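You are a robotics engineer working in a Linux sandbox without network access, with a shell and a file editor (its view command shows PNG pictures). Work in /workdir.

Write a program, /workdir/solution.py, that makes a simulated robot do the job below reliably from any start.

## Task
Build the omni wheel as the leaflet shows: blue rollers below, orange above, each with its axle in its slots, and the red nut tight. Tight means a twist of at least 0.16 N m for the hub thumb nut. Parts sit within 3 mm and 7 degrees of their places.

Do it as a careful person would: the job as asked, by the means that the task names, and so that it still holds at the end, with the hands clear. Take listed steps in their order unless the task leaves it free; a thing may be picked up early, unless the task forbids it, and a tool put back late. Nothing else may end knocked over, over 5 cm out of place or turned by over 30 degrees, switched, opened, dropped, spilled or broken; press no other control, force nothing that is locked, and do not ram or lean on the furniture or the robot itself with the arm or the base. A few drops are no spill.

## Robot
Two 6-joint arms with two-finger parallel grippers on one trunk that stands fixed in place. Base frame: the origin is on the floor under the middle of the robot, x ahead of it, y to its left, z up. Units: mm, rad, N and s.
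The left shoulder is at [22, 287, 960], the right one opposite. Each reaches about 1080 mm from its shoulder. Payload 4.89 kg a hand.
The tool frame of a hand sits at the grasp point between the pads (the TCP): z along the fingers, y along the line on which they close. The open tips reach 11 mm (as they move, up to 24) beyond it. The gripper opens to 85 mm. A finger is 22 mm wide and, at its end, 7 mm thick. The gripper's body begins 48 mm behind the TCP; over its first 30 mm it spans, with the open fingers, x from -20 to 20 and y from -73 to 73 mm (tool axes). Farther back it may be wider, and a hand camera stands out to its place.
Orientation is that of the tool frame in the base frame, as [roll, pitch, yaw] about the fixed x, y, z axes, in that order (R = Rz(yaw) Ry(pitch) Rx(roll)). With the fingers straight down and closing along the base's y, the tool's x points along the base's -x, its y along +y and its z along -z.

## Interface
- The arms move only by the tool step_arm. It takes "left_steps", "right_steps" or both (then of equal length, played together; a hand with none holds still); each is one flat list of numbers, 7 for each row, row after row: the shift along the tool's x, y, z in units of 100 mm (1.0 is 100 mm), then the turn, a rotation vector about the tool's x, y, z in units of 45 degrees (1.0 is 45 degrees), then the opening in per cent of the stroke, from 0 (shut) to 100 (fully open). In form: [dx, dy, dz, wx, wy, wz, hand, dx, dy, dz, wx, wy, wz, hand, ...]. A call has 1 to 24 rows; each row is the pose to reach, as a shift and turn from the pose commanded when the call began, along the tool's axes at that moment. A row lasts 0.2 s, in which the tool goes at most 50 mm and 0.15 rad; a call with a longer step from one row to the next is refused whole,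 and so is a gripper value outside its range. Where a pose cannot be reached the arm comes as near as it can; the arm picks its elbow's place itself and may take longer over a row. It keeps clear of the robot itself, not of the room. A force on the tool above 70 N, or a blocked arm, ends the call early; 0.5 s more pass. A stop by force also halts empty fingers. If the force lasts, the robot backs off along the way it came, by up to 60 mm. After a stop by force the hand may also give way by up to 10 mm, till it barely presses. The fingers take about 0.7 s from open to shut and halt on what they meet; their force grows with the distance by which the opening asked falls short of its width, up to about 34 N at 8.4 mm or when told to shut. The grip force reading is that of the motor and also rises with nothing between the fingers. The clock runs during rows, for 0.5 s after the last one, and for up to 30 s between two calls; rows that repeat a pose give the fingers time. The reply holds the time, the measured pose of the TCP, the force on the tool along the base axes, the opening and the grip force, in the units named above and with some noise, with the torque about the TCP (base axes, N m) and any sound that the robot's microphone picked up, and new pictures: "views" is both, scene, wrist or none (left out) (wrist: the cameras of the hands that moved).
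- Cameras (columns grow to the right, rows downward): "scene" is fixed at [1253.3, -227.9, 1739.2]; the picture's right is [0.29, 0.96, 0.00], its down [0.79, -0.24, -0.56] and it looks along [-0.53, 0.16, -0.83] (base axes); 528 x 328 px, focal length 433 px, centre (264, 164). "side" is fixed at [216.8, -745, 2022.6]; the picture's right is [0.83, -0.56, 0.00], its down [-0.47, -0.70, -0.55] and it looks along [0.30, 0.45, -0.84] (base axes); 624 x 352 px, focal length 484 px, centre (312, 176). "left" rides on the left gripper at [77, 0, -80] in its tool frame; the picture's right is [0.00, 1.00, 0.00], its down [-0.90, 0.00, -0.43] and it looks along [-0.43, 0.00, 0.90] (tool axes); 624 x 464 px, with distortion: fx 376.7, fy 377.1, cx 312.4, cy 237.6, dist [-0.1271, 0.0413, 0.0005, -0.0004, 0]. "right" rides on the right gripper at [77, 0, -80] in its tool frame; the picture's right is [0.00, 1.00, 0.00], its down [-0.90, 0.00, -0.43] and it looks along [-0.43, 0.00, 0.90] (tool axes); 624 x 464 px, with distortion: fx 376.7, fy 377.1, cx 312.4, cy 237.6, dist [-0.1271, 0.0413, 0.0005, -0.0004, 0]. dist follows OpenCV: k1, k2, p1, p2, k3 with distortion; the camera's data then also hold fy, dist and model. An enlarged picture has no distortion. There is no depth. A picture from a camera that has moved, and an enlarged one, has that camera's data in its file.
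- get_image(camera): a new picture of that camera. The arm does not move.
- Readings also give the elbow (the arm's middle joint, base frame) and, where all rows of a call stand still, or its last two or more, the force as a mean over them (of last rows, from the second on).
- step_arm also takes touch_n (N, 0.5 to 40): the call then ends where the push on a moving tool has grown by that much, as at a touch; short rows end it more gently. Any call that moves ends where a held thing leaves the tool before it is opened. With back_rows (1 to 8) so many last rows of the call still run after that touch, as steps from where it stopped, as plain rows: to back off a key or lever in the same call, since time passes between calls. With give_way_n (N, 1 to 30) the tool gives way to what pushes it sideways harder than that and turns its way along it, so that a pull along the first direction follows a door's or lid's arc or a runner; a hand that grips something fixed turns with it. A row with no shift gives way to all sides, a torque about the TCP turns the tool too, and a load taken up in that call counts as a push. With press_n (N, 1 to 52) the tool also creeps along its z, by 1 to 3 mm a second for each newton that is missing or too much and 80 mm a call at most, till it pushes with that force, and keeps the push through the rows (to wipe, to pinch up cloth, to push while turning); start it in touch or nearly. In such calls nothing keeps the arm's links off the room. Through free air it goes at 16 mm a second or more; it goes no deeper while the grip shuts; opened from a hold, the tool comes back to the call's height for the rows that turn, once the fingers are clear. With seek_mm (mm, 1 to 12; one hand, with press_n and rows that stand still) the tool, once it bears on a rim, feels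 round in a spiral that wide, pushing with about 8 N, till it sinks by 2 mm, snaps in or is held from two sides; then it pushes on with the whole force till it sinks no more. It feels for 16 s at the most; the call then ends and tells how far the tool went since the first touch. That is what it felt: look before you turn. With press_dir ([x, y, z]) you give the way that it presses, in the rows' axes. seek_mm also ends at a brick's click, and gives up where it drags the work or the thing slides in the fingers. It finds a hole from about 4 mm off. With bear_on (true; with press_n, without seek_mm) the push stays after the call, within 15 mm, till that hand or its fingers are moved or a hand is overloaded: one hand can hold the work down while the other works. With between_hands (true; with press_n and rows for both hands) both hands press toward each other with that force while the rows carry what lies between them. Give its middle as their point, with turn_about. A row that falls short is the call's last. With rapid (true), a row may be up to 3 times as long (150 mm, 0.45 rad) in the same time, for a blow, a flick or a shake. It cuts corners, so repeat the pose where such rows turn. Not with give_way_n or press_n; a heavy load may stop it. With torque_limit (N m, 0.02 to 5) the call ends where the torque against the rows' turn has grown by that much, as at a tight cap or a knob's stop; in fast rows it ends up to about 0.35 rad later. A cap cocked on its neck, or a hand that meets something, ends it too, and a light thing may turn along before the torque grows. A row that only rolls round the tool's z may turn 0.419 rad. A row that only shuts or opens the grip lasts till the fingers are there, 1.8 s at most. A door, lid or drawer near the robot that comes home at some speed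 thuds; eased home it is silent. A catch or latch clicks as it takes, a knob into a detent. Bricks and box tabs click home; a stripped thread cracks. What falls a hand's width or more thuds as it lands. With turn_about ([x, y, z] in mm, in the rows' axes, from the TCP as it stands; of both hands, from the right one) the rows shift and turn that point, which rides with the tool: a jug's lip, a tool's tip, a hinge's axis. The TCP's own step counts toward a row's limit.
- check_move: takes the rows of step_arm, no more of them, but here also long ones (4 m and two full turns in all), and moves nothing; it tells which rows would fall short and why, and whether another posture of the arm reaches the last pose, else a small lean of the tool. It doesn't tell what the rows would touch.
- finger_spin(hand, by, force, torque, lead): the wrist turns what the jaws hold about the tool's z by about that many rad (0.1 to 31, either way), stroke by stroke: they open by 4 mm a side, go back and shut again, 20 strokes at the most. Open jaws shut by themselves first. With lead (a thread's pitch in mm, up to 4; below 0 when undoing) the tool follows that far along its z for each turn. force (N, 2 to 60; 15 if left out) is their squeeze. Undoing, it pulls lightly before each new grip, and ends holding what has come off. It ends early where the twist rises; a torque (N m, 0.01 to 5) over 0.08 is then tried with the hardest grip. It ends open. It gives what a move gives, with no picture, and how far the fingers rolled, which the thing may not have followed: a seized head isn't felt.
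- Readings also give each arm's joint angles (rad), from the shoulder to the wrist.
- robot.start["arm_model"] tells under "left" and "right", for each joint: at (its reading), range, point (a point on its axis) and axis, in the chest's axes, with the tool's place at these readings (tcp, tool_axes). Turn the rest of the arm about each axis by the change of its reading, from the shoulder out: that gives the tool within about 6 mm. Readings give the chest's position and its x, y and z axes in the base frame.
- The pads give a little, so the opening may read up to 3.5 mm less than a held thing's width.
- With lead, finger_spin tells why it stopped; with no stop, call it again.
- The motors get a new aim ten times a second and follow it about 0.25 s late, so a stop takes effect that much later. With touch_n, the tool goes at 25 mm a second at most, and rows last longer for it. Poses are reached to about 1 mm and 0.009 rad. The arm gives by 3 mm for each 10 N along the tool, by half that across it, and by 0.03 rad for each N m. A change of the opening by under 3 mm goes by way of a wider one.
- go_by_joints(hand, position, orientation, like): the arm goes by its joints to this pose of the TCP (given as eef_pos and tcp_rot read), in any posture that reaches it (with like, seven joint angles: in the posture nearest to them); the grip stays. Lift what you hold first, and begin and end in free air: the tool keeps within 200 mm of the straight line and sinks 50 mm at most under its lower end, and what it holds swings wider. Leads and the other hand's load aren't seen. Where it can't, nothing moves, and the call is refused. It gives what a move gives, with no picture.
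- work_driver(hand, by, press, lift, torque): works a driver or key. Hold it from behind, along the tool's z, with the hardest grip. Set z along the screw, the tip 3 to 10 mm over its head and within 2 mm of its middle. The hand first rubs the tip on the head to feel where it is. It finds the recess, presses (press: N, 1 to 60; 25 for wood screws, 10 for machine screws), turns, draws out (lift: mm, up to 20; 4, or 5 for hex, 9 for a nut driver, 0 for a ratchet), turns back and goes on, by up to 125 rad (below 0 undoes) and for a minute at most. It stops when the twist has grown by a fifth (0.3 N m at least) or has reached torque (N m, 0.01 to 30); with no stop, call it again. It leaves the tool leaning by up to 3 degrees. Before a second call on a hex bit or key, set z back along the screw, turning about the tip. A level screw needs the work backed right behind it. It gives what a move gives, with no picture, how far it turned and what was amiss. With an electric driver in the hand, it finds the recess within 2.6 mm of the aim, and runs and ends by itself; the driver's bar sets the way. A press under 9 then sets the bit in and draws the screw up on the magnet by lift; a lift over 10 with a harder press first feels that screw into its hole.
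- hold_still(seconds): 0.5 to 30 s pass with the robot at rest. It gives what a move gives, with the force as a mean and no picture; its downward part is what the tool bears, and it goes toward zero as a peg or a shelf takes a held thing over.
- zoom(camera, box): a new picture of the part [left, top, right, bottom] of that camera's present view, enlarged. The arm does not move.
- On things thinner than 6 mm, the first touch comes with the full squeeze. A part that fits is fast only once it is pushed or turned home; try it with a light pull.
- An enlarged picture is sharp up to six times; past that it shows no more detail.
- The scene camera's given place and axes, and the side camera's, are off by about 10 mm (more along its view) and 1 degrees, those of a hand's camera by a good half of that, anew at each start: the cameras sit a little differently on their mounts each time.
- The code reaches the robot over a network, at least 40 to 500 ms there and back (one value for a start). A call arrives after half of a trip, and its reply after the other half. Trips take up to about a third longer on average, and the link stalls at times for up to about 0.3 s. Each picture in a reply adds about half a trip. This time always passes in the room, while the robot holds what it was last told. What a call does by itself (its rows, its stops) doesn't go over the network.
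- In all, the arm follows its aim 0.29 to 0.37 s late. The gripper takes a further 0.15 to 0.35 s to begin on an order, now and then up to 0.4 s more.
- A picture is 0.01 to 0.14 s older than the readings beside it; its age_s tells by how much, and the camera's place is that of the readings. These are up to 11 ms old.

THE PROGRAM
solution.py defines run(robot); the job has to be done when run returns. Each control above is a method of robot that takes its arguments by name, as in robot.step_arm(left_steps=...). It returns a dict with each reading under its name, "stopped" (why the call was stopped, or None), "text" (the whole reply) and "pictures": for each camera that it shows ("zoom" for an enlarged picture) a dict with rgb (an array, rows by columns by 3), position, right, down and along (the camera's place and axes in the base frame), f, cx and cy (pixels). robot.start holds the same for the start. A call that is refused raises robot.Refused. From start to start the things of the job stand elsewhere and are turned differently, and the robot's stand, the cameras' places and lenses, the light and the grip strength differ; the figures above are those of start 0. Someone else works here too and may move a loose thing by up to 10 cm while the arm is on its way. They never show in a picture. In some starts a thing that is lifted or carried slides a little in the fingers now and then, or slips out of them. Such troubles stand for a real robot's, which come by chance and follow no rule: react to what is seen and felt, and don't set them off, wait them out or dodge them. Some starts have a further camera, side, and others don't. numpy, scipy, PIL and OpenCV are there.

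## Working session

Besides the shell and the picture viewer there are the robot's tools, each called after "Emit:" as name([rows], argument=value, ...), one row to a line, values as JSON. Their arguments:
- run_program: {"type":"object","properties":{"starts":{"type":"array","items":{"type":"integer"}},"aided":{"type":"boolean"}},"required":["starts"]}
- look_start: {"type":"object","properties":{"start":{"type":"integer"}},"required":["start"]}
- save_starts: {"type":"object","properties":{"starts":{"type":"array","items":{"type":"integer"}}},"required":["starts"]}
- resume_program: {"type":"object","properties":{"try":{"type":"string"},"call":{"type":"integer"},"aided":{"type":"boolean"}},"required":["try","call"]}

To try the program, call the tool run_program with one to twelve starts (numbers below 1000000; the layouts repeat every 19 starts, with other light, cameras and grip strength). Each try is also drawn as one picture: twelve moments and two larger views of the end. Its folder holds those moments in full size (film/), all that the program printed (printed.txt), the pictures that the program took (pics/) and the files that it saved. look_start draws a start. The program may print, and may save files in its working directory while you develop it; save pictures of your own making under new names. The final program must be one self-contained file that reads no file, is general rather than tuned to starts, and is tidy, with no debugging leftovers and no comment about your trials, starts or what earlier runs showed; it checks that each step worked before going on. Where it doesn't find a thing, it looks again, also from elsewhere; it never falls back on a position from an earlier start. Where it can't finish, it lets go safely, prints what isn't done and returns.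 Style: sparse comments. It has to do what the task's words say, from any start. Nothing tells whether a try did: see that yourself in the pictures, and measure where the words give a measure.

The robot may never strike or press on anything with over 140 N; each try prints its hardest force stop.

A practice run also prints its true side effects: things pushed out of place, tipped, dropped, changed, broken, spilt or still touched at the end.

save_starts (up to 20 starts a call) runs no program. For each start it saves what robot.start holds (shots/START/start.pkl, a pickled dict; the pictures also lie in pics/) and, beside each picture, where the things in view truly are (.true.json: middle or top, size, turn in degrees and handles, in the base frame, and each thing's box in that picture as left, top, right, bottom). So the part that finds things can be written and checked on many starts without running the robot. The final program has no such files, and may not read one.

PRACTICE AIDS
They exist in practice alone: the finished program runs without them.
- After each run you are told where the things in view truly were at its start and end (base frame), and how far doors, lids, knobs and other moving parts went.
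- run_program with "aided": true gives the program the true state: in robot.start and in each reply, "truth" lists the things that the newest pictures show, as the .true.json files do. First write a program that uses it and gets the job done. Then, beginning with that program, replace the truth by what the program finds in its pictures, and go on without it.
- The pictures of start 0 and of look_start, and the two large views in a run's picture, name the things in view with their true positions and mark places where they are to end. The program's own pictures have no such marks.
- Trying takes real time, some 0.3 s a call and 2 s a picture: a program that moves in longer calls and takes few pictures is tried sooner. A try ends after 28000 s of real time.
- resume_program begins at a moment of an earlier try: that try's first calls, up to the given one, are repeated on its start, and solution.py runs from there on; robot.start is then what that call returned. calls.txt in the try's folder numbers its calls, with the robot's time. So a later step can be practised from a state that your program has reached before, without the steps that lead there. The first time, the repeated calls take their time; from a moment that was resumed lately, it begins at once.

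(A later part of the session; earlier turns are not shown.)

```bash
cd /workdir; cat src/e_job.py
```

```text
def along_axis(part_pose, yaw, height):
    """A tool pose that points down a part's axis, with the TCP at `height` over the part's origin."""
    axis = part_pose.axis * np.sign(part_pose.axis[2])
    return Pose(part_pose.p + height * axis, swing(UP, axis) @ pointing_down(yaw))


def grasps(part, pose, width, toward, table):
    """Ways to take hold of a part where it is that wide, as (tool pose, cost)."""
    tip = tip_reach(width)
    found = []
    if part in ROLLERS or slant(pose.axis) > 1.0:
        for yaw in bearing(pose.axis) + np.array([0, np.pi]) + np.pi / 2 * (width == AXLE_LENGTH):
            for roll in np.arange(-0.4, 0.41, 0.1):
                for pitch in np.arange(-0.5, 0.51, 0.1):
                    R = pointing_down(yaw) @ turn([roll, 0, 0]) @ turn([0, pitch, 0])
                    low = 11 * abs(R[2, 0]) + (width / 2 + 13) * abs(R[2, 1])
                    depth = np.clip(pose.p[2] - table - 2.5 - low, 3.0, 7.0)
                    skew = abs(abs(R[:, 2] @ pose.axis) - 0.4 * (part is NUT))
                    found.append((Pose(pose.p + R[:, 2] * (depth - tip), R), 0.6 * abs(roll) + skew + 0.3 * abs(pitch)))
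        return found
    for yaw in toward + np.arange(-5, 6) * 0.39:
        for pitch in np.arange(-0.45, 0.46, 0.05):
            tips = along_axis(pose, yaw, part.grip_height + 11 * abs(np.sin(pitch)))
            tool = tips.nudged(np.r_[0, 0, 0, 0, pitch, 0]).backed(tip)
            found.append((tool, abs(pitch) + 2 * abs(tool.R[2, 1]) + 2 * max(slant(tool.axis) - 0.3, 0)))
    return found


def nearest_turned(choices, tool):
    """The choices, with a cost for turning away from the tool's pose."""
    return [(pose, cost + 0.5 * np.linalg.norm(pose.R - tool.R)) for pose, cost in choices]


class Watcher(Bench):
    """Finds and measures the parts."""

    def calibrate(self, hand, near):
        """Finds how the camera sits on the hand; returns the hub's pose, or None if no hub shows there."""
        sightings = []
        for yaw, distance, aim, pitch in CALIBRATION_VIEWS:
            view = self.view_of(hand, near, distance, 90 if sightings else 110, yaw, aim, pitch)
            pose = find_plate(view, HUB, near)
            if pose is None:
                return None
            sightings.append((view, pose))
            near = pose.p
        mount, pose, misfit = fit_mount(sightings, sightings[0][1])
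        if misfit > 0.3:
            return None
        hand.mount, hand.calibrated = mount, True
        return pose

    def survey(self):
        """Finds the hub, calibrates both hand cameras on it and lists the loose parts."""
        for stations in (NEAR_STATIONS, WIDE_STATIONS):
            views = self.overview(stations)
            for place in self.plates_in(views, HUB, self.table + HUB.thickness)[:3]:
                for hand in self.hands:
                    pose = self.wheel if hand.calibrated else self.calibrate(hand, place)
                    if pose is None:
                        break
                    if self.wheel is not None and apart(pose.p, self.wheel.p) < 5:
                        hand.bias += self.wheel.p - pose.p
                    else:
                        self.wheel = pose
                    place = pose.p
                else:
                    self.table = self.wheel.p[2] - HUB.thickness
                    for view in views:
                        view.refresh()
                    self.take_stock(views)
                    return True
        raise Trouble("the hub plate does not show")

    def wheel_in(self, view, within=45.0, spread=TILTED):
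        """Measures the wheel's top plate anew, if the picture shows it."""
        foot = self.wheel.backed(-self.top.boss_height - 4)
        view.blank(np.r_[foot.apply(ring(9, 5)), self.hub.apply(ring(9, 5, POST_TOP))])
        pose, quality = fit_plate(view, self.top, self.wheel, spread)
        if quality < 0.5:
            view.refresh()
            pose = find_plate(view, self.top, self.wheel.p, within, unlike_hub=self.top is not HUB)
        if pose is not None:
            self.wheel = pose
        self.wheel_doubt = 110.0 * (pose is None)
        return pose is not None

    def see_wheel(self, hand):
        """A close picture of the wheel from above."""
        seen = False
        for attempt in range(5):
            if attempt in (1, 3) and not seen:
                self.wheel_in(self.view_of(hand, self.wheel.p, 380, 240), 150.0)
            if attempt == 4 and not seen:
                for place in self.plates_in(self.overview(WIDE_STATIONS), self.top, self.wheel.p[2])[:1]:
                    self.wheel = Pose(place, self.wheel.R)
            before = self.wheel.p
            view = self.view_of(hand, before, 215, 84, yaw=0.7 * (attempt == 2), aim=0.22, pitch=-0.1)
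            seen = self.wheel_in(view)
            if seen and apart(before, self.wheel.p) < 14:
                return view
        raise Trouble("the wheel does not show")

    def part_in(self, view, part, near, within):
        """The part's pose if it shows near the point, or higher or lower there."""
        if part is HUB:
            return self.hub if self.wheel_in(view, within) else None
        if part in ROLLERS:
            self.hide_seated(view)
        for place in near + np.outer((0, 15, -15, 30, -30, 45, 60), UP):
            if place[2] < self.table:
                continue
            if isinstance(part, Plate):
                pose = find_plate(view, part, place, within, unlike_hub=self.top is not HUB)
            else:
                pose = find_round(view, part, place, within)
            if pose is not None:
                return pose
        return None

    def hide_seated(self, view):
        for pose in self.seated:
            view.blank(pose.apply(BLUE.hull))

    def locate(self, hand, thing):
        """The pose of a loose part, looked for where it was last seen and then round about."""
        part, radius = thing.part, thing.part.span + 27
        others = [other.place for other in self.things if other.part is part and other is not thing]
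        for attempt, yaw in enumerate((0.0, 0.9, -0.9)):
            if attempt:
                places = self.loose_in([self.view_of(hand, thing.place, 340, 400, yaw / 2)], part)
                places = [p for p in places if apart(p, thing.place) < 280 and all(apart(p, o) > 25 for o in others)]
                thing.place = min(places, key=lambda p: apart(p, thing.place), default=thing.place)
            pose = self.part_in(self.view_of(hand, thing.place, 150 + radius, radius, yaw), part, thing.place, 30.0)
            if pose is not None:
                thing.place = pose.p
                return pose
        self.forget(thing)
        raise Trouble(f"the {part.name} is not where it was")

    def forget(self, thing):
        self.things = [other for other in self.things if other is not thing]

    def misses_at(self, place):
        """How often the fingers have failed to get hold of something there."""
        return sum(apart(place, miss) < 20 for miss in self.misses)

    def next_thing(self, part):
        """The handiest loose part of its kind."""
        for stations in (None, NEAR_STATIONS, WIDE_STATIONS):
            if stations:
                self.take_stock(self.overview(stations))
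            found = [thing for thing in self.things if thing.part is part]
            if found:
                return min(found, key=lambda t: apart(t.place, self.wheel.p) + 300 * self.misses_at(t.place)
                           + 250 * (self.hand_for(t.place) is not self.active))
        if part not in ROLLERS:
            self.things.append(Thing(part, self.wheel.p))
        raise Trouble(f"no loose {part.name} shows")

    def measure_held(self, view, hand):
        """Measures how the part lies in the fingers, and then the wheel behind it."""
        part, guess, before = hand.load, view.tool @ hand.held, self.wheel.p
        if isinstance(part, Plate):
            pose, quality = fit_plate(view, part, guess, TILTED, (4, 3, 2, 1.2, 0.7))
        else:
            pose, quality = fit_held(view, part, guess)
        if quality < 0.5:
            raise Trouble(f"the {part.name} has shifted in the fingers")
        hand.held = view.tool.inverse() @ pose
        view.blank(pose.apply(part.hull))
        if not self.wheel_in(view, spread=RESTING) or apart(self.wheel.p, before) > 10:
            raise Trouble("the wheel has moved")


class Handler(Watcher):
    """Picks parts up, carries them and sets them down."""

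    def close_on(self, hand, part, grasp, width, slack=4.5):
        hand.settle(grasp.backed(22), 1.2)
        hand.move(grasp, step=4.0, touch_n=4.0)
        short = (grasp.p - hand.pose.p) @ grasp.axis
        if short > slack:
            raise Trouble(f"the fingers met something {short:.0f} mm above the {part.name}")
        hand.shut_on(part, width)

    def pick(self, hand, thing, pose=None, spare=12.0):
        """Grasps a part, after a last look from close by, and checks that it is held."""
        part = thing.part
        pose = pose or self.locate(hand, thing)
        misses = self.misses_at(pose.p)
        self.misses.append(pose.p)
        # A roller that lies against something is taken by the ends of its axle.
        width = AXLE_LENGTH if part in ROLLERS and misses % 2 else part.width
        hand.opening = width + (spare if misses < 2 else 6.0)
        for _ in range(4):
            choices = grasps(part, pose, width, hand.toward(pose.p), self.table)
            grasp = self.best_pose(hand, choices, hand.opening, thing)
            self.travel(hand, grasp.backed(28))
            before, pose = pose, self.part_in(hand.look(pose.p, part.span + 13), part, pose.p, 25.0)
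            if pose is None:
                raise Trouble(f"the {part.name} has moved")
            thing.place = pose.p
            if np.linalg.norm(pose.p - before.p) < 5:
                break
        choices = nearest_turned(grasps(part, pose, width, hand.toward(pose.p), self.table), grasp)
        grasp = self.best_pose(hand, choices, hand.opening, thing)
        depth = tip_reach(width) - grasp.inverse().apply(pose.p)[2]
        self.close_on(hand, part, grasp, width, depth - 0.5 if part in ROLLERS else 4.5)
        hand.load, hand.held = part, hand.pose.inverse() @ pose
        hand.held.p[1] = 0.0
        self.misses.pop()
        self.forget(thing)

    def carry(self, hand, goal):
        """Takes the held part to a pose of the tool."""
        way = self.low_way(hand, goal)
        trace("carry", hand.pose.p.round(), goal.p.round(), [p.p.round() for p in way[::3]])
        if goal.p[2] > way[-1].p[2]:
            way.append(goal)
        hand.check_load(hand.move(*way, step=25.0))
        if way[-1] is not goal:
            hand.check_load(hand.move(goal, step=5.0, touch_n=6.0))

    def let_go(self, hand, spare):
        """Opens and draws back; returns where the part was left."""
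        pose = hand.pose @ hand.held
        hand.grip(hand.hold_width + spare)
        hand.load = None
        hand.move(hand.pose.backed(30), step=10.0)
        return pose

    def set_down(self, hand, spot):
        """Lowers the held part on to a place on the table, the way up that it rests best."""
        part = hand.load
        now = (hand.pose @ hand.held).axis
        R = swing(now, unit(now * [1, 1, 0]) if part in ROLLERS else UP * -np.sign(hand.held.axis[2])) @ hand.pose.R
        R = swing(R[:, 2], -UP, 1 - 0.5 / max(slant(R[:, 2]), 0.5)) @ R
        choices = []
        for spin in np.arange(-8, 8) * np.pi / 8:
            spun = turn(UP * spin) @ R
            choices.append((Pose(spot + UP * part.rest - spun @ hand.held.p, spun), 0.15 * abs(spin)))
        tool = self.best_pose(hand, choices, hand.hold_width + 10)
        self.carry(hand, tool.shifted(UP * 12))
        hand.check_load(hand.move(tool.shifted(UP * -6), step=2.5, touch_n=3.0))
        pose = self.let_go(hand, 10.0)
        if part is HUB:
            self.wheel = pose.backed(-self.rise)
        else:
            self.things.append(Thing(part, pose.p))

    def set_aside(self, hand, shunned=()):
        if hand.load is HUB:
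            self.set_down(hand, self.work_site())
        else:
            self.set_down(hand, self.free_spot(hand, hand.load.span + 4, [(self.wheel.p, SITE_RADIUS), *shunned]))

    def recover(self, hand):
        """Leaves the hand empty and clear of the work."""
        if hand.holds:
            hand.check_load(hand.move(hand.pose.shifted(UP * 15), step=10.0))
            self.set_aside(hand)
        elif hand.load:
            fallen = (hand.pose @ hand.held).at_height(self.table + hand.load.rest + 2).p
            if hand.load is HUB:
                self.wheel = Pose(fallen + UP * (self.rise - 2), self.wheel.R)
            else:
                self.things.append(Thing(hand.load, fallen))
            hand.load = None
        if hand.opening == 0:
            hand.grip(hand.gap + 9)
        if hand.pose.p[2] < self.table + 110:
            hand.move(hand.pose.backed(15), hand.pose.backed(15).at_height(self.table + 130), step=15.0)

    def clear_off(self):
        """Leaves both hands empty and away from the wheel."""
        for hand in sorted(self.hands, key=lambda hand: hand is not self.active):
            for attempt in range(3):
                try:
                    if attempt == 2 and hand.holds:
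                        hand.move(hand.pose.at_height(self.table + 20), step=3.0, touch_n=3.0)
                        self.let_go(hand, 10.0)
                    self.recover(hand)
                    self.park(hand)
                    break
                except Trouble as trouble:
                    print(f"While clearing off: {trouble}.")


class Job(Handler):
    """The steps of the leaflet. Each does one piece of work a call, and returns True once it finds all of it done."""

    tightened = False

    def until_done(self, step, *args):
        troubles = 0
        for _ in range(40):
            try:
                if troubles:
                    self.recover(self.active)
                if step(*args):
                    return
            except (Trouble, ValueError) as trouble:
                troubles += 1
                if troubles > 10:
                    raise GiveUp(str(trouble))
                print(f"Trying again: {trouble}.")
        raise GiveUp("the attempts led nowhere")

    def wheel_in_reach(self):
        """Brings the wheel to level table where both arms reach all round it."""
        level = slant(self.wheel.axis) < 0.03
        if level and max(apart(hand.base, self.wheel.p) for hand in self.hands) < 832:
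            return True
        if not level:
            self.bare &= self.distances(self.wheel.p - 55 * unit(self.wheel.axis * [1, 1, 0])) > 36
        site = self.work_site()
        if level and apart(site, self.wheel.p) < 20:
            return True
        for thing in self.things:
            if apart(thing.place, site) < SITE_RADIUS:
                hand = self.hand_for(thing.place)
                self.pick(hand, thing)
                self.set_aside(hand, [(site, SITE_RADIUS)])
                return False
        hand = self.hand_for(self.wheel.p)
        self.see_wheel(hand)
        self.pick(hand, Thing(HUB, self.hub.p), self.hub)
        self.set_down(hand, site)
        self.see_wheel(hand)
        return False

    def seat(self, k):
        """Pose of a roller in pocket k of the top plate."""
        return self.wheel @ lying(SEAT_RADIUS * heading(k * FIFTH) - SEAT_DEPTH * UP, k * FIFTH + np.pi / 2)

    def inspect(self, hand, part):
        """The empty pockets, and the places of rollers that lie on the wheel but not in their slots."""
        view = self.see_wheel(hand)
        empty, self.seated = [], []
        for k in range(5):
            pose, quality = fit_round(view, part, self.seat(k), (3, 6, 6, 0.3, 0.1))
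            ends = self.seat(k).inverse().apply(pose.apply(np.array([-20 * UP, 20 * UP])))
            if quality: trace("pocket", k, ends - [[0, 0, -20], [0, 0, 20]], quality)
            if quality > 0.5 and np.abs(ends[:, 1]).max() < 1.4 and abs(ends[:, 2].mean()) < 1.5:
                self.seated.append(pose)
            else:
                empty.append(k)
        self.hide_seated(view)
        patches = blobs(view, part, self.wheel.p[2])
        return empty, [place for place, area, _ in patches if apart(place, self.wheel.p) < 72 and area > 250]

    def roller_tools(self, hand, k):
        """Tool poses that put the held roller into pocket k, as (pose, cost)."""
        seat, held = self.seat(k), hand.held
        found = []
        for axis in (seat.axis, -seat.axis):
            R = pointing_down(bearing(axis))
            now = R @ held.axis
            R = swing(now * np.sign(now @ axis), axis) @ R
            for roll in np.arange(-0.2, 0.21, 0.025):
                rolled = turn(axis * roll) @ R
                found.append((Pose(seat.p - rolled @ held.p, rolled), abs(roll)))
        return found

    def insert_roller(self, hand, empty):
        """Lowers the held roller into an empty pocket, or lays it down for a better grip."""
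        part = hand.load
        k = min(empty, key=lambda k: apart(self.seat(k).p, hand.pose.p))
        for attempt in range(4):
            if abs(hand.held.axis[0]) < 0.95:
                self.set_aside(hand)
                return
            if attempt == 0:
                tool = self.best_pose(hand, self.roller_tools(hand, k), 28.0, lift=20.0)
                self.carry(hand, tool.shifted(UP * 16))
            else:
                hand.check_load(hand.move(tool.shifted(UP * 16), step=8.0))
            self.measure_held(hand.look((self.seat(k).p + self.wheel.p) / 2, 62), hand)
            if abs(hand.held.axis[0]) < 0.95:
                continue
            tool = self.best_pose(hand, nearest_turned(self.roller_tools(hand, k), tool), 28.0, lift=20.0)
            hand.settle(tool.shifted(UP * 8), 0.6)
            hand.check_load(hand.move(tool.shifted(UP * -1.5), step=1.5, touch_n=8.0))
            trace("down", hand.pose.p - tool.p, hand.read("wrist_force"), hand.held.p, hand.held.axis)
            if hand.pose.p[2] - tool.p[2] < 2.5:
                self.let_go(hand, 6.0)
                return
        raise Trouble(f"the {part.name} does not go into its slots")

    def rollers_in(self, part):
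        hand = self.hand_for(self.wheel.p)
        empty, strays = self.inspect(hand, part)
        if not self.wheel_in_reach():
            return False
        if strays and empty:
            self.pick(hand, Thing(part, strays[0]), spare=8.0)
        elif empty:
            thing = self.next_thing(part)
            hand = self.hand_for(thing.place)
            self.pick(hand, thing)
        else:
            return True
        self.insert_roller(hand, empty)
        return False

    def post_tools(self, hand):
        """Tool poses at which the held plate rests on the stack, or the nut on the stud's thread, as (pose, cost)."""
        part = hand.load
        height = NUT_START - self.rise if part is NUT else part.thickness
        twist = FIFTH / 2 if part is SPOKE else 0.0
        places = [self.wheel @ Pose(UP * height, turn(UP * (twist + k * FIFTH))) for k in range(5)]
        return [(place @ hand.held.inverse(), 0.0) for place in places]

    def mount(self, hand):
        """Lowers the held plate or nut over the wheel's post and leaves it there."""
        part = hand.load
        tool = self.best_pose(hand, self.post_tools(hand), part.width, lift=70.0)
        for _ in range(3):
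            clear = self.hub.p[2] + STUD_TOP + part.rest - (tool @ hand.held).p[2]
            # From here the camera sees the wheel past the rim of what the hand holds.
            lookout = Pose(self.wheel.p - tool.R @ [80.0, 0.0, 135.0], tool.R)
            self.carry(hand, lookout.at_height(max(lookout.p[2], tool.p[2] + clear + 12)))
            self.measure_held(hand.look(), hand)
            tool = min(nearest_turned(self.post_tools(hand), tool), key=lambda choice: choice[1])[0]
            hand.check_load(hand.move(tool.shifted(UP * (clear + 9)), step=20.0))
            hand.settle(tool.shifted(UP * (clear + 3)), 0.6)
            hand.check_load(hand.move(tool.shifted(UP * -4.5), step=2.0, touch_n=8.0))
            trace("mount", hand.pose.p - tool.p, hand.held.p, hand.held.axis, hand.touched)
            if hand.pose.p[2] - tool.p[2] > 2.0:
                hand.send([np.zeros(6)] * 2, press_n=12.0, seek_mm=3.0, press_dir=list(-hand.pose.R[2]))
                trace("seek", hand.pose.p - tool.p, hand.reply)
                hand.check_load(hand.move(hand.pose.at_height(tool.p[2] - 4.5), step=2.0, touch_n=8.0))
                trace("mount", hand.pose.p - tool.p, hand.touched)
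            if -3.2 < hand.pose.p[2] - tool.p[2] <= 2.0:
                self.things.append(Thing(part, self.let_go(hand, 12.0).p))
                return
        raise Trouble(f"the {part.name} does not go on to the post")

    def plate_seated(self, thing):
        """Checks a plate that lies on the wheel, and takes it off again if it is not down on the stack."""
        hand = self.hand_for(thing.place)
        pose = self.locate(hand, thing)
        trace("plate", self.wheel.inverse().apply(pose.p), np.degrees(wrap(pose.yaw - self.wheel.yaw, FIFTH)), pose.axis)
        if abs(pose.p[2] - self.wheel.p[2] - thing.part.thickness) < 1.8 and slant(pose.axis) < 0.025:
            self.forget(thing)
            self.stack.append(thing.part)
            self.wheel = pose
            return True
        self.pick(hand, thing, pose)
        self.set_aside(hand)
        return False

    def layer(self, roller, plate):
        """Five rollers in their slots, and the plate that closes the slots."""
        for thing in self.things:
            if thing.part is plate and apart(thing.place, self.wheel.p) < 100:
                return self.plate_seated(thing)
        if self.rollers_in(roller):
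            thing = self.next_thing(plate)
            hand = self.hand_for(thing.place)
            self.pick(hand, thing)
            self.mount(hand)
        return False

    def open_on_nut(self, hand):
        """Takes the push off first, or the arm would spring down on to the cover."""
        hand.send([np.zeros(6)] * 5, press_n=2.0)
        hand.grip(NUT.width + 12)

    def regrip_nut(self, hand, grasp):
        self.open_on_nut(hand)
        back = wrap(hand.pose.yaw - np.pi - hand.toward(hand.pose.p)) - STROKE / 2
        hand.roll(back, hand.pose.inverse().apply(grasp.p))
        hand.shut_on(NUT, NUT.width)

    def screw_down(self, hand, nut):
        """Turns the nut stroke by stroke until it is tight. The push keeps the wheel from spinning along."""
        boss = self.wheel.p[2] + COVER.boss_height
        tips = Pose(nut.p, pointing_down(hand.toward(nut.p) + STROKE / 2)).at_height(boss + 7)
        grasp = tips.backed(tip_reach(NUT.width))
        due = (nut.p[2] - NUT.rest - boss) / PITCH * 2 * np.pi / STROKE + 1
        hand.opening = NUT.width + 12
        self.travel(hand, grasp.backed(28))
        self.close_on(hand, NUT, grasp, NUT.width)
        for stroke in range(12):
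            stopped = hand.roll(STROKE, press_n=12.0, torque_limit=0.15)
            trace("stroke", hand.pose.p - grasp.p, wrap(hand.pose.yaw - np.pi - hand.toward(hand.pose.p)), hand.read("wrist_force"), hand.read("ft_torque"))
            if stopped or stroke >= due:
                self.regrip_nut(hand, grasp)
                self.tightened = self.twist_hard(hand, grasp.p[2] - 5.5) > TIGHT
                if self.tightened:
                    break
            self.regrip_nut(hand, grasp)
        self.open_on_nut(hand)
        hand.move(hand.pose.backed(30), step=10.0)

    def twist_hard(self, hand, lowest):
        """Turns the nut in small steps; returns the greatest twist that was felt twice running.

        It ends where the fingers slide down to `lowest`, as rubbing on the cover would pass for twist.
        """
        push, twists, held = 13.0, [0.0], 0.0
        hand.send([np.zeros(6)] * 4, press_n=push, bear_on=True)
        log = []
        for count in range(14):
            hand.roll(0.03, press_n=push, bear_on=True)
            log.append((push, hand.read("ft_torque")[2], hand.pose.p[2] - lowest))
            if hand.pose.p[2] < lowest:
                break
            twists.append(hand.read("ft_torque")[2])
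            held = max(held, min(twists[-2:]))
            if held > FIRM or count > 5 and max(twists[-2:]) < 0.12:
                break
            if 0.15 < twists[-1] < twists[-2] + 0.03:
                push = min(push + 2, 23.0)
        trace("twists", held, *np.array(log).T)
        return held

    def nut_on(self):
        thing = self.next_thing(NUT)
        hand = self.hand_for(thing.place)
        pose = self.locate(hand, thing)
        if pose.p[2] > self.wheel.p[2]:
            self.see_wheel(hand)
        height = pose.p[2] - self.wheel.p[2] - COVER.boss_height - NUT.rest
        trace("nut", pose.p - self.wheel.p, height, pose.axis)
        if -3 < height < 11 and apart(pose.p, self.wheel.p) < 4 and slant(pose.axis) < 0.2:
            if self.tightened and height < 2.2:
                return True
            self.screw_down(hand, pose)
            return False
        self.tightened = False
        if apart(pose.p, self.wheel.p) < 70 or self.wheel_in_reach():
            self.pick(hand, thing, pose)
            if slant(hand.held.axis) > 0.3 or apart(pose.p, self.wheel.p) < 70:
                self.set_aside(hand)
            else:
                self.mount(hand)
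        return False


def run(robot):
    job = Job(robot)
    steps = [
        ("finding the parts", job.survey),
        ("the blue rollers and the spoke plate", job.layer, BLUE, SPOKE),
        ("the orange rollers and the cover", job.layer, ORANGE, COVER),
        ("the nut", job.nut_on),
    ]
    try:
        while steps:
            job.until_done(*steps[0][1:])
            steps.pop(0)
        print("The wheel is built and its nut is tight.")
    except GiveUp as reason:
        print(f"Not done: {'; '.join(step[0] for step in steps)} ({reason}).")
    finally:
        job.clear_off()
```

```bash
cd /workdir; grep "twists" runs/014_start*/trace.txt | cut -c1-330; echo; for d in runs/014_start*; do echo $d; cat $d/printed.txt | cut -c1-160 | head -12; done
```

```text
runs/014_start1/trace.txt:[650s c325 p68] twists 0.31 [13. 13. 15.] [0.29 0.31 0.4 ] [4.95 4.95 5.05]
runs/014_start12/trace.txt:[720s c342 p73] twists 0.32 [13. 13. 13.] [0.28 0.32 0.33] [4.72 4.62 4.52]
runs/014_start14/trace.txt:[657s c355 p78] twists 0.21 [13. 13. 15. 17. 17. 17. 17.] [0.22 0.21 0.17 0.14 0.12 0.05 0.07] [5.18 4.78 4.18 3.48 2.18 1.58 0.78]
runs/014_start14/trace.txt:[688s c377 p78] twists 0.31 [13. 13. 13. 13. 13. 13. 13. 13. 13. 15. 17. 19.] [0.15 0.14 0.15 0.01 0.02 0.03 0.26 0.3 0.29 0.28 0.31 0.31] [4.28 3.88 3.38 2.88 2.48 2.28 2.08 1.98 1.88 1.78 1.78 1.38]
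runs/014_start19/trace.txt:[664s c323 p70] twists 0.31 [13. 13. 13. 13. 13. 15.] [0.05 0.14 0.15 0.28 0.31 0.35] [4.77 4.47 4.37 4.27 4.17 4.07]
runs/014_start21/trace.txt:[994s c469 p109] twists 0.35 [13. 13.] [0.35 0.45] [5.72 5.72]
runs/014_start23/trace.txt:[685s c324 p67] twists 0.37 [13. 13. 13.] [0.3 0.37 0.38] [4.86 4.76 4.66]
runs/014_start27/trace.txt:[825s c389 p87] twists 0.37 [13. 13. 15. 15.] [0.3 0.3 0.41 0.37] [4.78 4.68 4.38 4.18]
runs/014_start29/trace.txt:[684s c393 p86] twists 0.39 [13. 13. 15. 17. 19. 21. 21.] [0.31 0.27 0.22 0.21 0.23 0.39 0.44] [5.32 5.12 5.12 4.92 4.62 4.32 4.12]
runs/014_start3/trace.txt:[748s c345 p73] twists 0.33 [13. 13. 13. 13. 13. 13. 13. 15. 15.] [0.14 0.13 0.13 0. 0.11 0.28 0.29 0.33 0.4 ] [4.54 4.24 3.74 3.34 3.04 2.84 2.54 2.34 2.14]
runs/014_start6/trace.txt:[694s c377 p83] twists 0.33 [13. 13. 13.] [0.29 0.33 0.41] [5.58 5.38 5.18]

runs/014_start1
[661s] The wheel is built and its nut is tight.
runs/014_start12
[732s] The wheel is built and its nut is tight.
runs/014_start14
[98s] Trying again: trouble with the blue roller: it left the fingers.
[116s] Trying again: the blue roller is not where it was.
[225s] Trying again: the blue roller has moved.
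[699s] The wheel is built and its nut is tight.
runs/014_start19
[676s] The wheel is built and its nut is tight.
runs/014_start21
[212s] Trying again: trouble with the blue roller: stopped in row 18 (left hand): the held thing 
[551s] Trying again: trouble with the orange roller: stopped in row 11 (left hand): the held thin
[665s] Trying again: the wheel has moved.
[1007s] The wheel is built and its nut is tight.
runs/014_start23
[697s] The wheel is built and its nut is tight.
runs/014_start27
[522s] Trying again: the wheel has moved.
[838s] The wheel is built and its nut is tight.
runs/014_start29
[230s] Trying again: trouble with the blue roller: stopped in row 23 (left hand): the held thing 
[406s] Trying again: trouble with the orange roller: stopped in row 16 (right hand): the held thi
[694s] The wheel is built and its nut is tight.
runs/014_start3
[761s] The wheel is built and its nut is tight.
runs/014_start6
[359s] Trying again: trouble with the orange roller: stopped in row 13 (right hand): the held thi
[386s] Trying again: trouble with the orange roller: stopped in row 9 (right hand): the held thin
[705s] The wheel is built and its nut is tight.
```

```bash
cd /workdir; grep -v "carry\|pocket" runs/014_start14/trace.txt | cut -c1-220 | tail -40; ls runs/014_start14 runs/014_start14/film
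```

```text
[337s c197 p55]   held [ 1.1 0. 16.72] [-1. 0. 0.] 21.5 tool [ 0.07 0.07 -1. ]
[353s c204 p56] down [-0.4 0.41 0.52] [-0.6 0.4 4.6] [ 1.03 0.35 16.87] [-1. -0.01 0. ]
[360s c208 p57] pick right orange roller [751. -99. 753.]
[374s c216 p59]   held [ 0.37 0. 17.45] [ 1. -0. -0.06] 21.1 tool [ 0. -0.01 -1. ]
[382s c221 p60] down [-0.56 0.75 0.48] [-1. -1.1 6.5] [-0.04 0.2 17.32] [ 1. 0.03 -0.08]
[387s c225 p61] pick right orange roller [ 582. -133. 753.]
[399s c232 p63]   held [ 0.25 0. 17.62] [-1. 0.01 0. ] 21.2 tool [ 0.09 -0.06 -0.99]
[414s c238 p64] down [ 0.46 -0.48 0.54] [-0.5 0.6 3.3] [ 0.35 0.38 17.23] [-1. -0.03 0.02]
[421s c242 p65] pick right orange roller [ 591. -216. 753.]
[433s c250 p67]   held [ 0.16 0. 17.36] [ 1. -0. -0.01] 21.5 tool [-0.09 -0.03 -1. ]
[448s c257 p68] down [-0.38 -0.73 0.73] [-1.2 1.3 4.6] [ 0.09 0.19 17.14] [ 1. 0.02 -0.01]
[454s c261 p69] pick right cover plate [ 834. -352. 755.]
[469s c268 p71]   held [-0.07 0. 22.93] [ 0. 0.01 -1. ] 42.3 tool [-0. 0.1 -0.99]
[488s c277 p72] mount [0.34 0.69 8.98] [ 0.78 0.24 23.5 ] [ 0. 0.01 -1. ] True
[492s c278 p72]   ! right stopped in row 2 (right hand): it sank and bears again, or is held from two sides; the commanded pose is now the measured one {'the right tool went since the first touch': [-1.4, -0.3, -9.1]}
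[492s c278 p72] seek [-1.26 0.59 -0.32] {'stopped': 'stopped in row 2 (right hand): it sank and bears again, or is held from two sides; the commanded pose is now the measured one', 'the right tool went since the first to
[494s c279 p72] mount [-0.76 0.79 -0.32] True
[500s c283 p73] plate [-0.76 0.6 9.45] 0.17 [0. 0. 1.]
[500s c283 p73] # done layer orange roller cover plate
[507s c286 p74] nut [155.64 -43.14 -40.12] -58.12 [-0.03 0. 1. ]
[507s c286 p74] pick left thumb nut [877. 15. 747.]
[515s c291 p75]   held [-1.11 0. 21.15] [-0.05 -0.01 -1. ] 31.1 tool [ 0.06 -0.01 -1. ]
[528s c297 p76] mount [-0.09 0.77 0.61] [-0.58 0.28 20.6 ] [-0.06 0.01 -1. ] True
[535s c303 p78] nut [ 0.47 -0.01 25.3 ] 7.3 [-0.03 0. 1. ]
[550s c308 p78] stroke [ 0.65 0.69 -1.02] -2.6 [ 0.1 2. 11.7] [0.06 0.17 0.03]
[563s c313 p78] stroke [-0.35 0.39 -0.82] -2.6 [-3.3 1.6 12.4] [0.05 0.15 0.03]
[576s c318 p78] stroke [ 0.55 0.59 -1.22] -2.6 [-3.5 3.1 12.8] [0.03 0.13 0. ]
[589s c323 p78] stroke [ 1.75 -0.21 -1.62] -2.6 [-0.3 1.4 11.7] [0.06 0.08 0.04]
[602s c328 p78] stroke [-1.05 -0.21 -1.12] -2.6 [-4.1 -1.5 12. ] [0.02 0.06 0.03]
[615s c333 p78] stroke [ 0.35 -0.21 -0.22] -2.59 [-1.5 2.7 11.4] [0.05 0. 0.03]
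[628s c338 p78] stroke [-0.35 -0.11 0.18] -2.59 [-3.5 1.6 12.1] [-0.01 0.1 0.06]
[638s c343 p78]   ! left stopped in row 6 (left hand): the torque grew by the amount asked; the commanded pose is now the measured one {}
[638s c343 p78] stroke [-0.25 -0.61 -1.72] 1.5 [ 0.2 -1.6 -1.1] [-0.07 -0.02 -0.09]
[657s c355 p78] twists 0.21 [13. 13. 15. 17. 17. 17. 17.] [0.22 0.21 0.17 0.14 0.12 0.05 0.07] [5.18 4.78 4.18 3.48 2.18 1.58 0.78]
[665s c360 p78]   ! left stopped in row 3 (left hand): the torque grew by the amount asked; the commanded pose is now the measured one {}
[665s c360 p78] stroke [-0.05 -0.11 -1.02] 2.57 [ 1.4 -1. 0.8] [ 0. -0.02 -0.08]
[688s c377 p78] twists 0.31 [13. 13. 13. 13. 13. 13. 13. 13. 13. 15. 17. 19.] [0.15 0.14 0.15 0.01 0.02 0.03 0.26 0.3 0.29 0.28 0.31 0.31] [4.28 3.88 3.38 2.88 2.48 2.28 2.08 1.98 1.88 1.78 1.78 1.38]
[699s c384 p80] nut [-0.25 0.09 18.46] 0.46 [-0.02 0.02 1. ]
[699s c384 p80] # done nut_on
[699s c384 p80] # The wheel is built and its nut is tight.
runs/014_start14:
calls.txt
film
film.png
log.pkl
pics
printed.txt
solution.py
trace.txt

runs/014_start14/film:
00_0s.png
01_28s.png
02_68s.png
03_90s.png
04_116s.png
05_171s.png
06_215s.png
07_299s.png
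08_371s.png
09_463s.png
10_642s.png
11_703s.png
```

View /workdir/runs/014_start14/film.png

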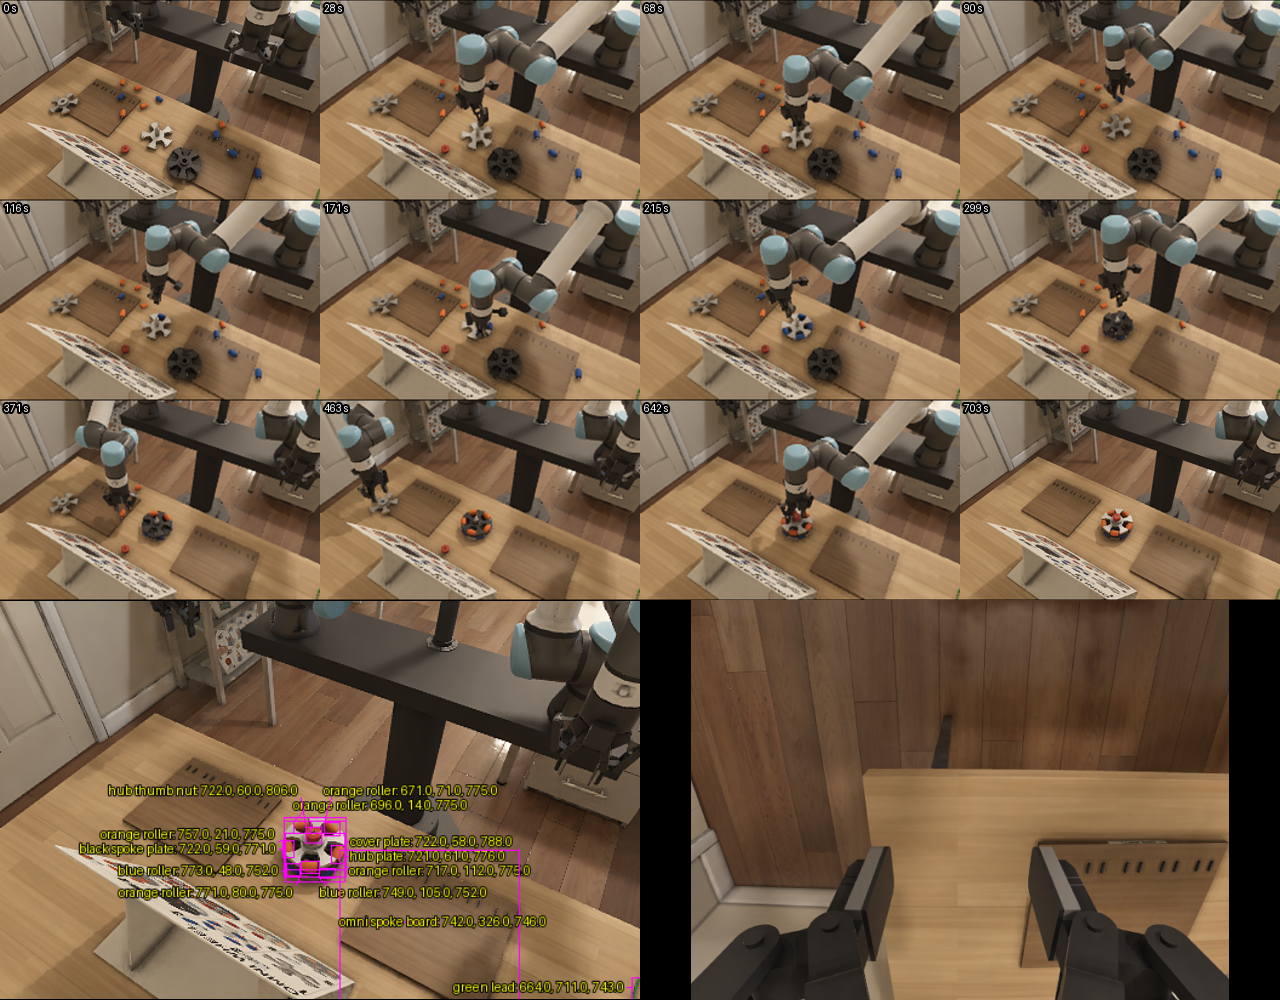

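```bash
cd /workdir; cat src/a_head.py src/b_parts.py src/b_view.py
```

```text
"""Builds the omni wheel: blue rollers, spoke plate, orange rollers, cover, nut.

Lengths are in mm and angles in rad, in the base frame unless a name says otherwise.
"""
from dataclasses import dataclass

import cv2
import numpy as np
from scipy.ndimage import gaussian_filter1d, maximum_filter1d
from scipy.optimize import least_squares
from scipy.spatial.transform import Rotation

UP = np.array([0.0, 0.0, 1.0])
FIFTH = 2 * np.pi / 5

ARM_SPAN, ARM_SIDESTEP, WRIST_LINK, HAND_LENGTH = 805.0, 134.0, 100.0, 242.0
BENCH_HEIGHT = 740.0
CELL, SITE_RADIUS = 4.0, 100.0
NEAR_STATIONS = ((560, 290), (770, 290))
WIDE_STATIONS = ((520, 120), (740, 120), (780, 480), (540, 480))
CALIBRATION_VIEWS = ((-1.3, 240, 0.3, 0), (0, 300, 0.445, 0.4), (0, 230, 0.2, 0), (1.3, 240, 0.3, 0))
STROKE, PITCH = 5.2, 1.0
TIGHT, FIRM = 0.22, 0.3  # N m: the least twist taken as tight (the job asks for 0.16), and the twist aimed for
CAMERA_AT = np.array([77.0, 0.0, -80.4])
CAMERA_AXES = np.array([[0, 1, 0], [-0.9024, 0, -0.4309], [-0.4309, 0, 0.9024]]).T


class Trouble(Exception):
    """A step went wrong in a way that a new look and a new attempt may mend."""


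class GiveUp(Exception):
    """The job cannot be finished."""


def unit(v):
    return v / np.linalg.norm(v, axis=-1, keepdims=True)


def turn(vector):
    return Rotation.from_rotvec(vector).as_matrix()


def swing(a, b, share=1.0):
    """The shortest turn from one direction to another, or a share of it."""
    normal = np.cross(a, b)
    size = np.linalg.norm(normal)
    return turn(normal / max(size, 1e-12) * np.arctan2(size, a @ b) * share)


def heading(angle):
    return np.array([np.cos(angle), np.sin(angle), 0.0])


def bearing(v):
    return np.arctan2(v[1], v[0])


def wrap(angle, period=2 * np.pi):
    return (angle + period / 2) % period - period / 2


def apart(a, b):
    """Distance on the table's plane."""
    return np.hypot(a[0] - b[0], a[1] - b[1])


def slant(axis):
    return np.arccos(min(1.0, abs(axis[2])))


def pointing_down(yaw):
    """Tool axes with the fingers down and the camera looking along `yaw`."""
    return turn(UP * yaw) @ np.diag([-1.0, 1.0, -1.0])


def tip_reach(gap):
    """How far the finger tips stand beyond the TCP at this opening."""
    return np.sqrt(57.5 ** 2 - (gap / 2 - 5.5) ** 2) - 33.0


@dataclass(eq=False)
class Pose:
    p: np.ndarray
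    R: np.ndarray

    def __matmul__(self, other):
        return Pose(self.p + self.R @ other.p, self.R @ other.R)

    def inverse(self):
        return Pose(-self.R.T @ self.p, self.R.T)

    def apply(self, points):
        return points @ self.R.T + self.p

    def shifted(self, shift):
        return Pose(self.p + shift, self.R)

    def backed(self, distance):
        return self.shifted(-distance * self.axis)

    def at_height(self, z):
        return Pose(np.array([self.p[0], self.p[1], z]), self.R)

    def turned(self, vector, about):
        R = turn(vector)
        return Pose(about + R @ (self.p - about), R @ self.R)

    def nudged(self, six):
        """Shifted and turned along its own axes."""
        return self @ Pose(six[:3], turn(six[3:]))

    @property
    def axis(self):
        return self.R[:, 2]

    @property
    def yaw(self):
        return bearing(self.R[:, 0])


def star(wall, slots):
    """Outline of a plate's top face; its x axis runs through a roller pocket."""
    slot = [(50.15, wall), (50.15, 23.2), (54.85, 23.2), (54.85, wall)] if slots else []
    half = [(26.05, 11.45), (40.05, wall), *slot, (58.25, wall), (57.05, 25.5)]
    pocket = np.array([(u, -v, 0) for u, v in half[::-1]] + [(u, v, 0) for u, v in half])
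    return np.concatenate([pocket @ turn(UP * k * FIFTH).T for k in range(5)])


def ring(radius, count, z=0.0):
    return np.array([radius * heading(a) + UP * z for a in np.arange(count) * 2 * np.pi / count])


class Plate:
    """A five-armed plate. Its pose is that of the middle of its top face."""

    def __init__(self, name, thickness, wall, slots, boss_radius=0.0, boss_height=0.0, black=False):
        self.name, self.thickness, self.black = name, thickness, black
        self.boss_radius, self.boss_height = boss_radius, boss_height
        self.width, self.grip_height = (2 * boss_radius, 1.5) if boss_radius else (STUD_WIDTH, POST_TOP + 2)
        self.span, self.rest = 63.0, thickness
        self.hull = np.r_[ring(self.span, 30), ring(self.span, 30, -thickness)]
        self.outline = star(wall, slots)
        loops = [self.outline]
        if boss_radius:
            loops += [ring(boss_radius, 36, boss_height), ring(10.3, 5, boss_height)[::-1]]
        points, normals = [], []
        for loop in loops:
            for a, b in zip(loop, np.roll(loop, -1, 0)):
                length = np.linalg.norm(b - a)
                spots = np.linspace(1.0, length - 1.0, int(length / 1.6)) if length > 3.3 else [length / 2]
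                points += [a + unit(b - a) * s for s in spots]
                normals += [np.cross(unit(b - a), UP)] * len(spots)
        self.points, self.normals = np.array(points), np.array(normals)
        self.face = np.concatenate([ring(r, 5) @ turn(UP * FIFTH / 2).T for r in (32, 38, 44, 50, 55)])

    def shows(self, tones):
        bright, tint = tones[..., 0], tones[..., 1] + tones[..., 2]
        return (tint < -0.17) & (tint > -0.62) & ((bright < -0.65) if self.black else (bright > -0.65))


class Round:
    """A coloured body of revolution about the z axis of its pose, given by half its convex profile."""

    def __init__(self, name, width, profile, bore, hue, colour):
        self.name, self.width, self.bore, self.hue, self.shows = name, width, bore, np.array(hue), colour
        self.half, self.grip_height = profile[-1][1], -3.0
        self.span, self.rest = 18.0, min(width / 2, self.half)
        self.hull = np.concatenate([ring(width / 2 + 1, 12, z) for z in (-self.half - 0.5, self.half + 0.5)])
        self.profile = np.array([(r, -z) for r, z in profile[:0:-1]] + profile, float)
        along = unit(np.diff(self.profile, axis=0))
        self.facets = np.c_[along[:, 1], -along[:, 0]]

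    def edges(self, eye):
        """The edges that an eye at this place in the part's axes sees, as rows of point, normal and kind.

        The normals are square to the line of sight and lead out of the coloured surface.
        """
        rows = []

        def add(points, tangents, outward, kind):
            normals = unit(np.cross(tangents, points - eye))
            normals *= np.sign((normals * outward).sum(-1, keepdims=True))
            rows.append(np.c_[points, normals, np.full(len(points), kind)])

        def limbs(a, b, cosine, sign, kind):
            for side in (-1, 1):
                radial = heading(bearing(eye) + side * np.arccos(cosine))
                shares = np.arange(0.5, np.linalg.norm(b - a) / 1.3)[:, None] * 1.3 / np.linalg.norm(b - a)
                first, last = (r * radial + z * UP for r, z in (a, b))
                add(first + shares * (last - first), last - first, sign * (radial + 0.1 * first), kind)

        around, aside = ring(1.0, 48), np.hypot(eye[0], eye[1]) + 1e-6
        limits = (self.facets * (self.profile[:-1] - [0, eye[2]])).sum(1)
        facing = np.outer(self.facets[:, 0], around @ eye) > limits[:, None]
        for k, (r, z) in enumerate(self.profile[1:-1]):
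            for chosen, kind in ((facing[k] != facing[k + 1], RIM), (facing[k] & facing[k + 1] & (r == CREASE_RADIUS), CREASE)):
                add(r * around[chosen] + z * UP, np.cross(UP, around[chosen]), r * around[chosen] + z * UP, kind)
            if abs(limits[k + 1]) < self.facets[k + 1, 0] * aside:
                limbs(self.profile[k + 1], self.profile[k + 2], limits[k + 1] / (self.facets[k + 1, 0] * aside), 1, RIM)
        end = np.sign(eye[2]) * self.half
        if abs(eye[2]) - self.half > 0.35 * aside:
            near = around if self is NUT else around[::2][around[::2] @ eye > 0]
            add(self.bore * near + end * UP, np.cross(UP, near), -near, BORE)
        return np.concatenate(rows)


def is_blue(tones):
    return tones[..., 1] + tones[..., 2] < -0.8


def is_orange(tones):
    a, b = tones[..., 1], tones[..., 2]
    return (a > 0.22) & (b > 0.1) & (a - b < 0.45) & (a + b > 0.45)


def is_red(tones):
    return (tones[..., 1] - tones[..., 2] > 0.5) & (tones[..., 1] > 0.35)


SEAT_RADIUS, SEAT_DEPTH, AXLE_LENGTH = 52.5, 3.0, 45.0
POST_TOP, STUD_TOP, NUT_START, STUD_WIDTH = 43.0, 56.5, 59.5, 8.0
RIM, CREASE, BORE = range(3)
CREASE_RADIUS = 8.98
BARREL = [(11.0, 0), (10.95, 3.9), (10.55, 7.75), (9.87, 11.6), (CREASE_RADIUS, 15.25), (4.2, 16.52), (0, 16.52)]
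HUB = Plate("hub plate", 15.0, 17.15, True)
SPOKE = Plate("spoke plate", 23.8, 17.15, True, 15.0, 9.2, black=True)
COVER = Plate("cover plate", 9.7, 18.25, False, 22.0, 10.0)
BLUE = Round("blue roller", 22.0, BARREL, 2.0, (-0.6, -0.8), is_blue)
ORANGE = Round("orange roller", 22.0, BARREL, 2.0, (0.85, 0.53), is_orange)
NUT = Round("thumb nut", 32.0, [(15.5, 0), (15.5, 8.0), (0, 8.0)], 5.91, (0.75, -0.66), is_red)
ROLLERS = (BLUE, ORANGE)


class View:
    """A picture from a hand camera, with its geometry."""

    def __init__(self, picture, hand, gap):
        self.hand, self.gap = hand, gap
        self.rgb = np.asarray(picture["rgb"], np.float32)
        self.f, self.centre = picture["f"], np.array([picture["cx"], picture["cy"]])
        axes = np.array([picture["right"], picture["down"], picture["along"]]).T
        self.reported = Pose(np.array(picture["position"], float), Rotation.from_matrix(axes).as_matrix())
        self.refresh()

    def refresh(self):
        self.given = self.reported.shifted(self.hand.bias)
        self.tool = self.given @ Pose(CAMERA_AT, CAMERA_AXES).inverse()
        self.camera = self.given.nudged(self.hand.mount)
        self.free = np.ones(self.rgb.shape[:2], np.uint8)
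        self.blank_fingers()

    def project(self, points, camera=None):
        q = (camera or self.camera).inverse().apply(points)
        return q[..., :2] / np.maximum(q[..., 2:], 5.0) * self.f + self.centre

    def rays(self, pixels, camera=None):
        flat = (pixels - self.centre) / self.f
        return unit(np.concatenate([flat, np.ones_like(flat[..., :1])], -1)) @ (camera or self.camera).R.T

    def on_plane(self, pixels, plane, camera=None):
        """Where the pixels' rays meet the xy plane of a pose, in that pose's own axes."""
        camera = camera or self.camera
        eye, rays = plane.inverse().apply(camera.p), self.rays(pixels, camera) @ plane.R
        return eye + rays * (-eye[2] / np.minimum(rays[..., 2:], -1e-3))

    def on_level(self, pixels, z):
        return self.on_plane(pixels, Pose(UP * z, np.eye(3))) + UP * z

    def scale(self, point):
        """Pixels to the mm at a point."""
        return self.f / np.linalg.norm(point - self.camera.p)

    def blank_fingers(self):
        inner, tip = self.gap / 2, tip_reach(self.gap)
        slack = 0.7 if self.hand.calibrated else 9.0
        pieces = (
            [(11, inner, inner + 7.5, tip), (11, inner, inner + 7.5, tip - 38)],
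            [(8, inner + 7, inner + 11, tip - 3), (8, inner + 7, inner + 17, tip - 38)],
            [(14, inner + 1, inner + 24, tip - 40), (20, inner + 1, inner + 32, tip - 50),
             (20, 5, 70, tip - 95)],
        )
        for side in (-1, 1):
            for piece in pieces:
                corners = [(sx * (x + slack), side * y, z + dz) for x, y0, y1, z in piece for sx in (-1, 1)
                           for y in (y0 - slack, y1 + slack) for dz in (-slack, slack)]
                self.blank(self.tool.apply(np.array(corners)))

    def blank(self, points):
        """Leaves out what lies behind the hull of the points."""
        cv2.fillConvexPoly(self.free, cv2.convexHull(np.int32(self.project(points).clip(-5000, 5000))), 0)

    def sample(self, image, pixels):
        """The image at the pixels (rows x columns x 2); NaN outside it and on the fingers."""
        pixels = pixels.astype(np.float32)
        values = cv2.remap(np.asarray(image, np.float32), pixels, None, cv2.INTER_LINEAR,
                           borderMode=cv2.BORDER_REPLICATE)
        values[cv2.remap(self.free, pixels, None, cv2.INTER_NEAREST) == 0] = np.nan
        return values

    def tones(self, rgb=None):
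        """Log brightness, red over green and green over blue, all zero on the bare table."""
        r, g, b = np.moveaxis(np.log((self.rgb if rgb is None else rgb) + 8) - self.hand.tint, -1, 0)
        return np.stack([(r + g + b) / 3, r - g, g - b], -1)


def grid(centre, half_x, half_y, cell):
    """Level points round a centre, x along the first index and y along the second."""
    x, y = np.meshgrid(np.arange(-half_x, half_x + 1e-6, cell), np.arange(-half_y, half_y + 1e-6, cell), indexing="ij")
    return np.stack([x, y, np.zeros_like(x)], -1) + centre
```

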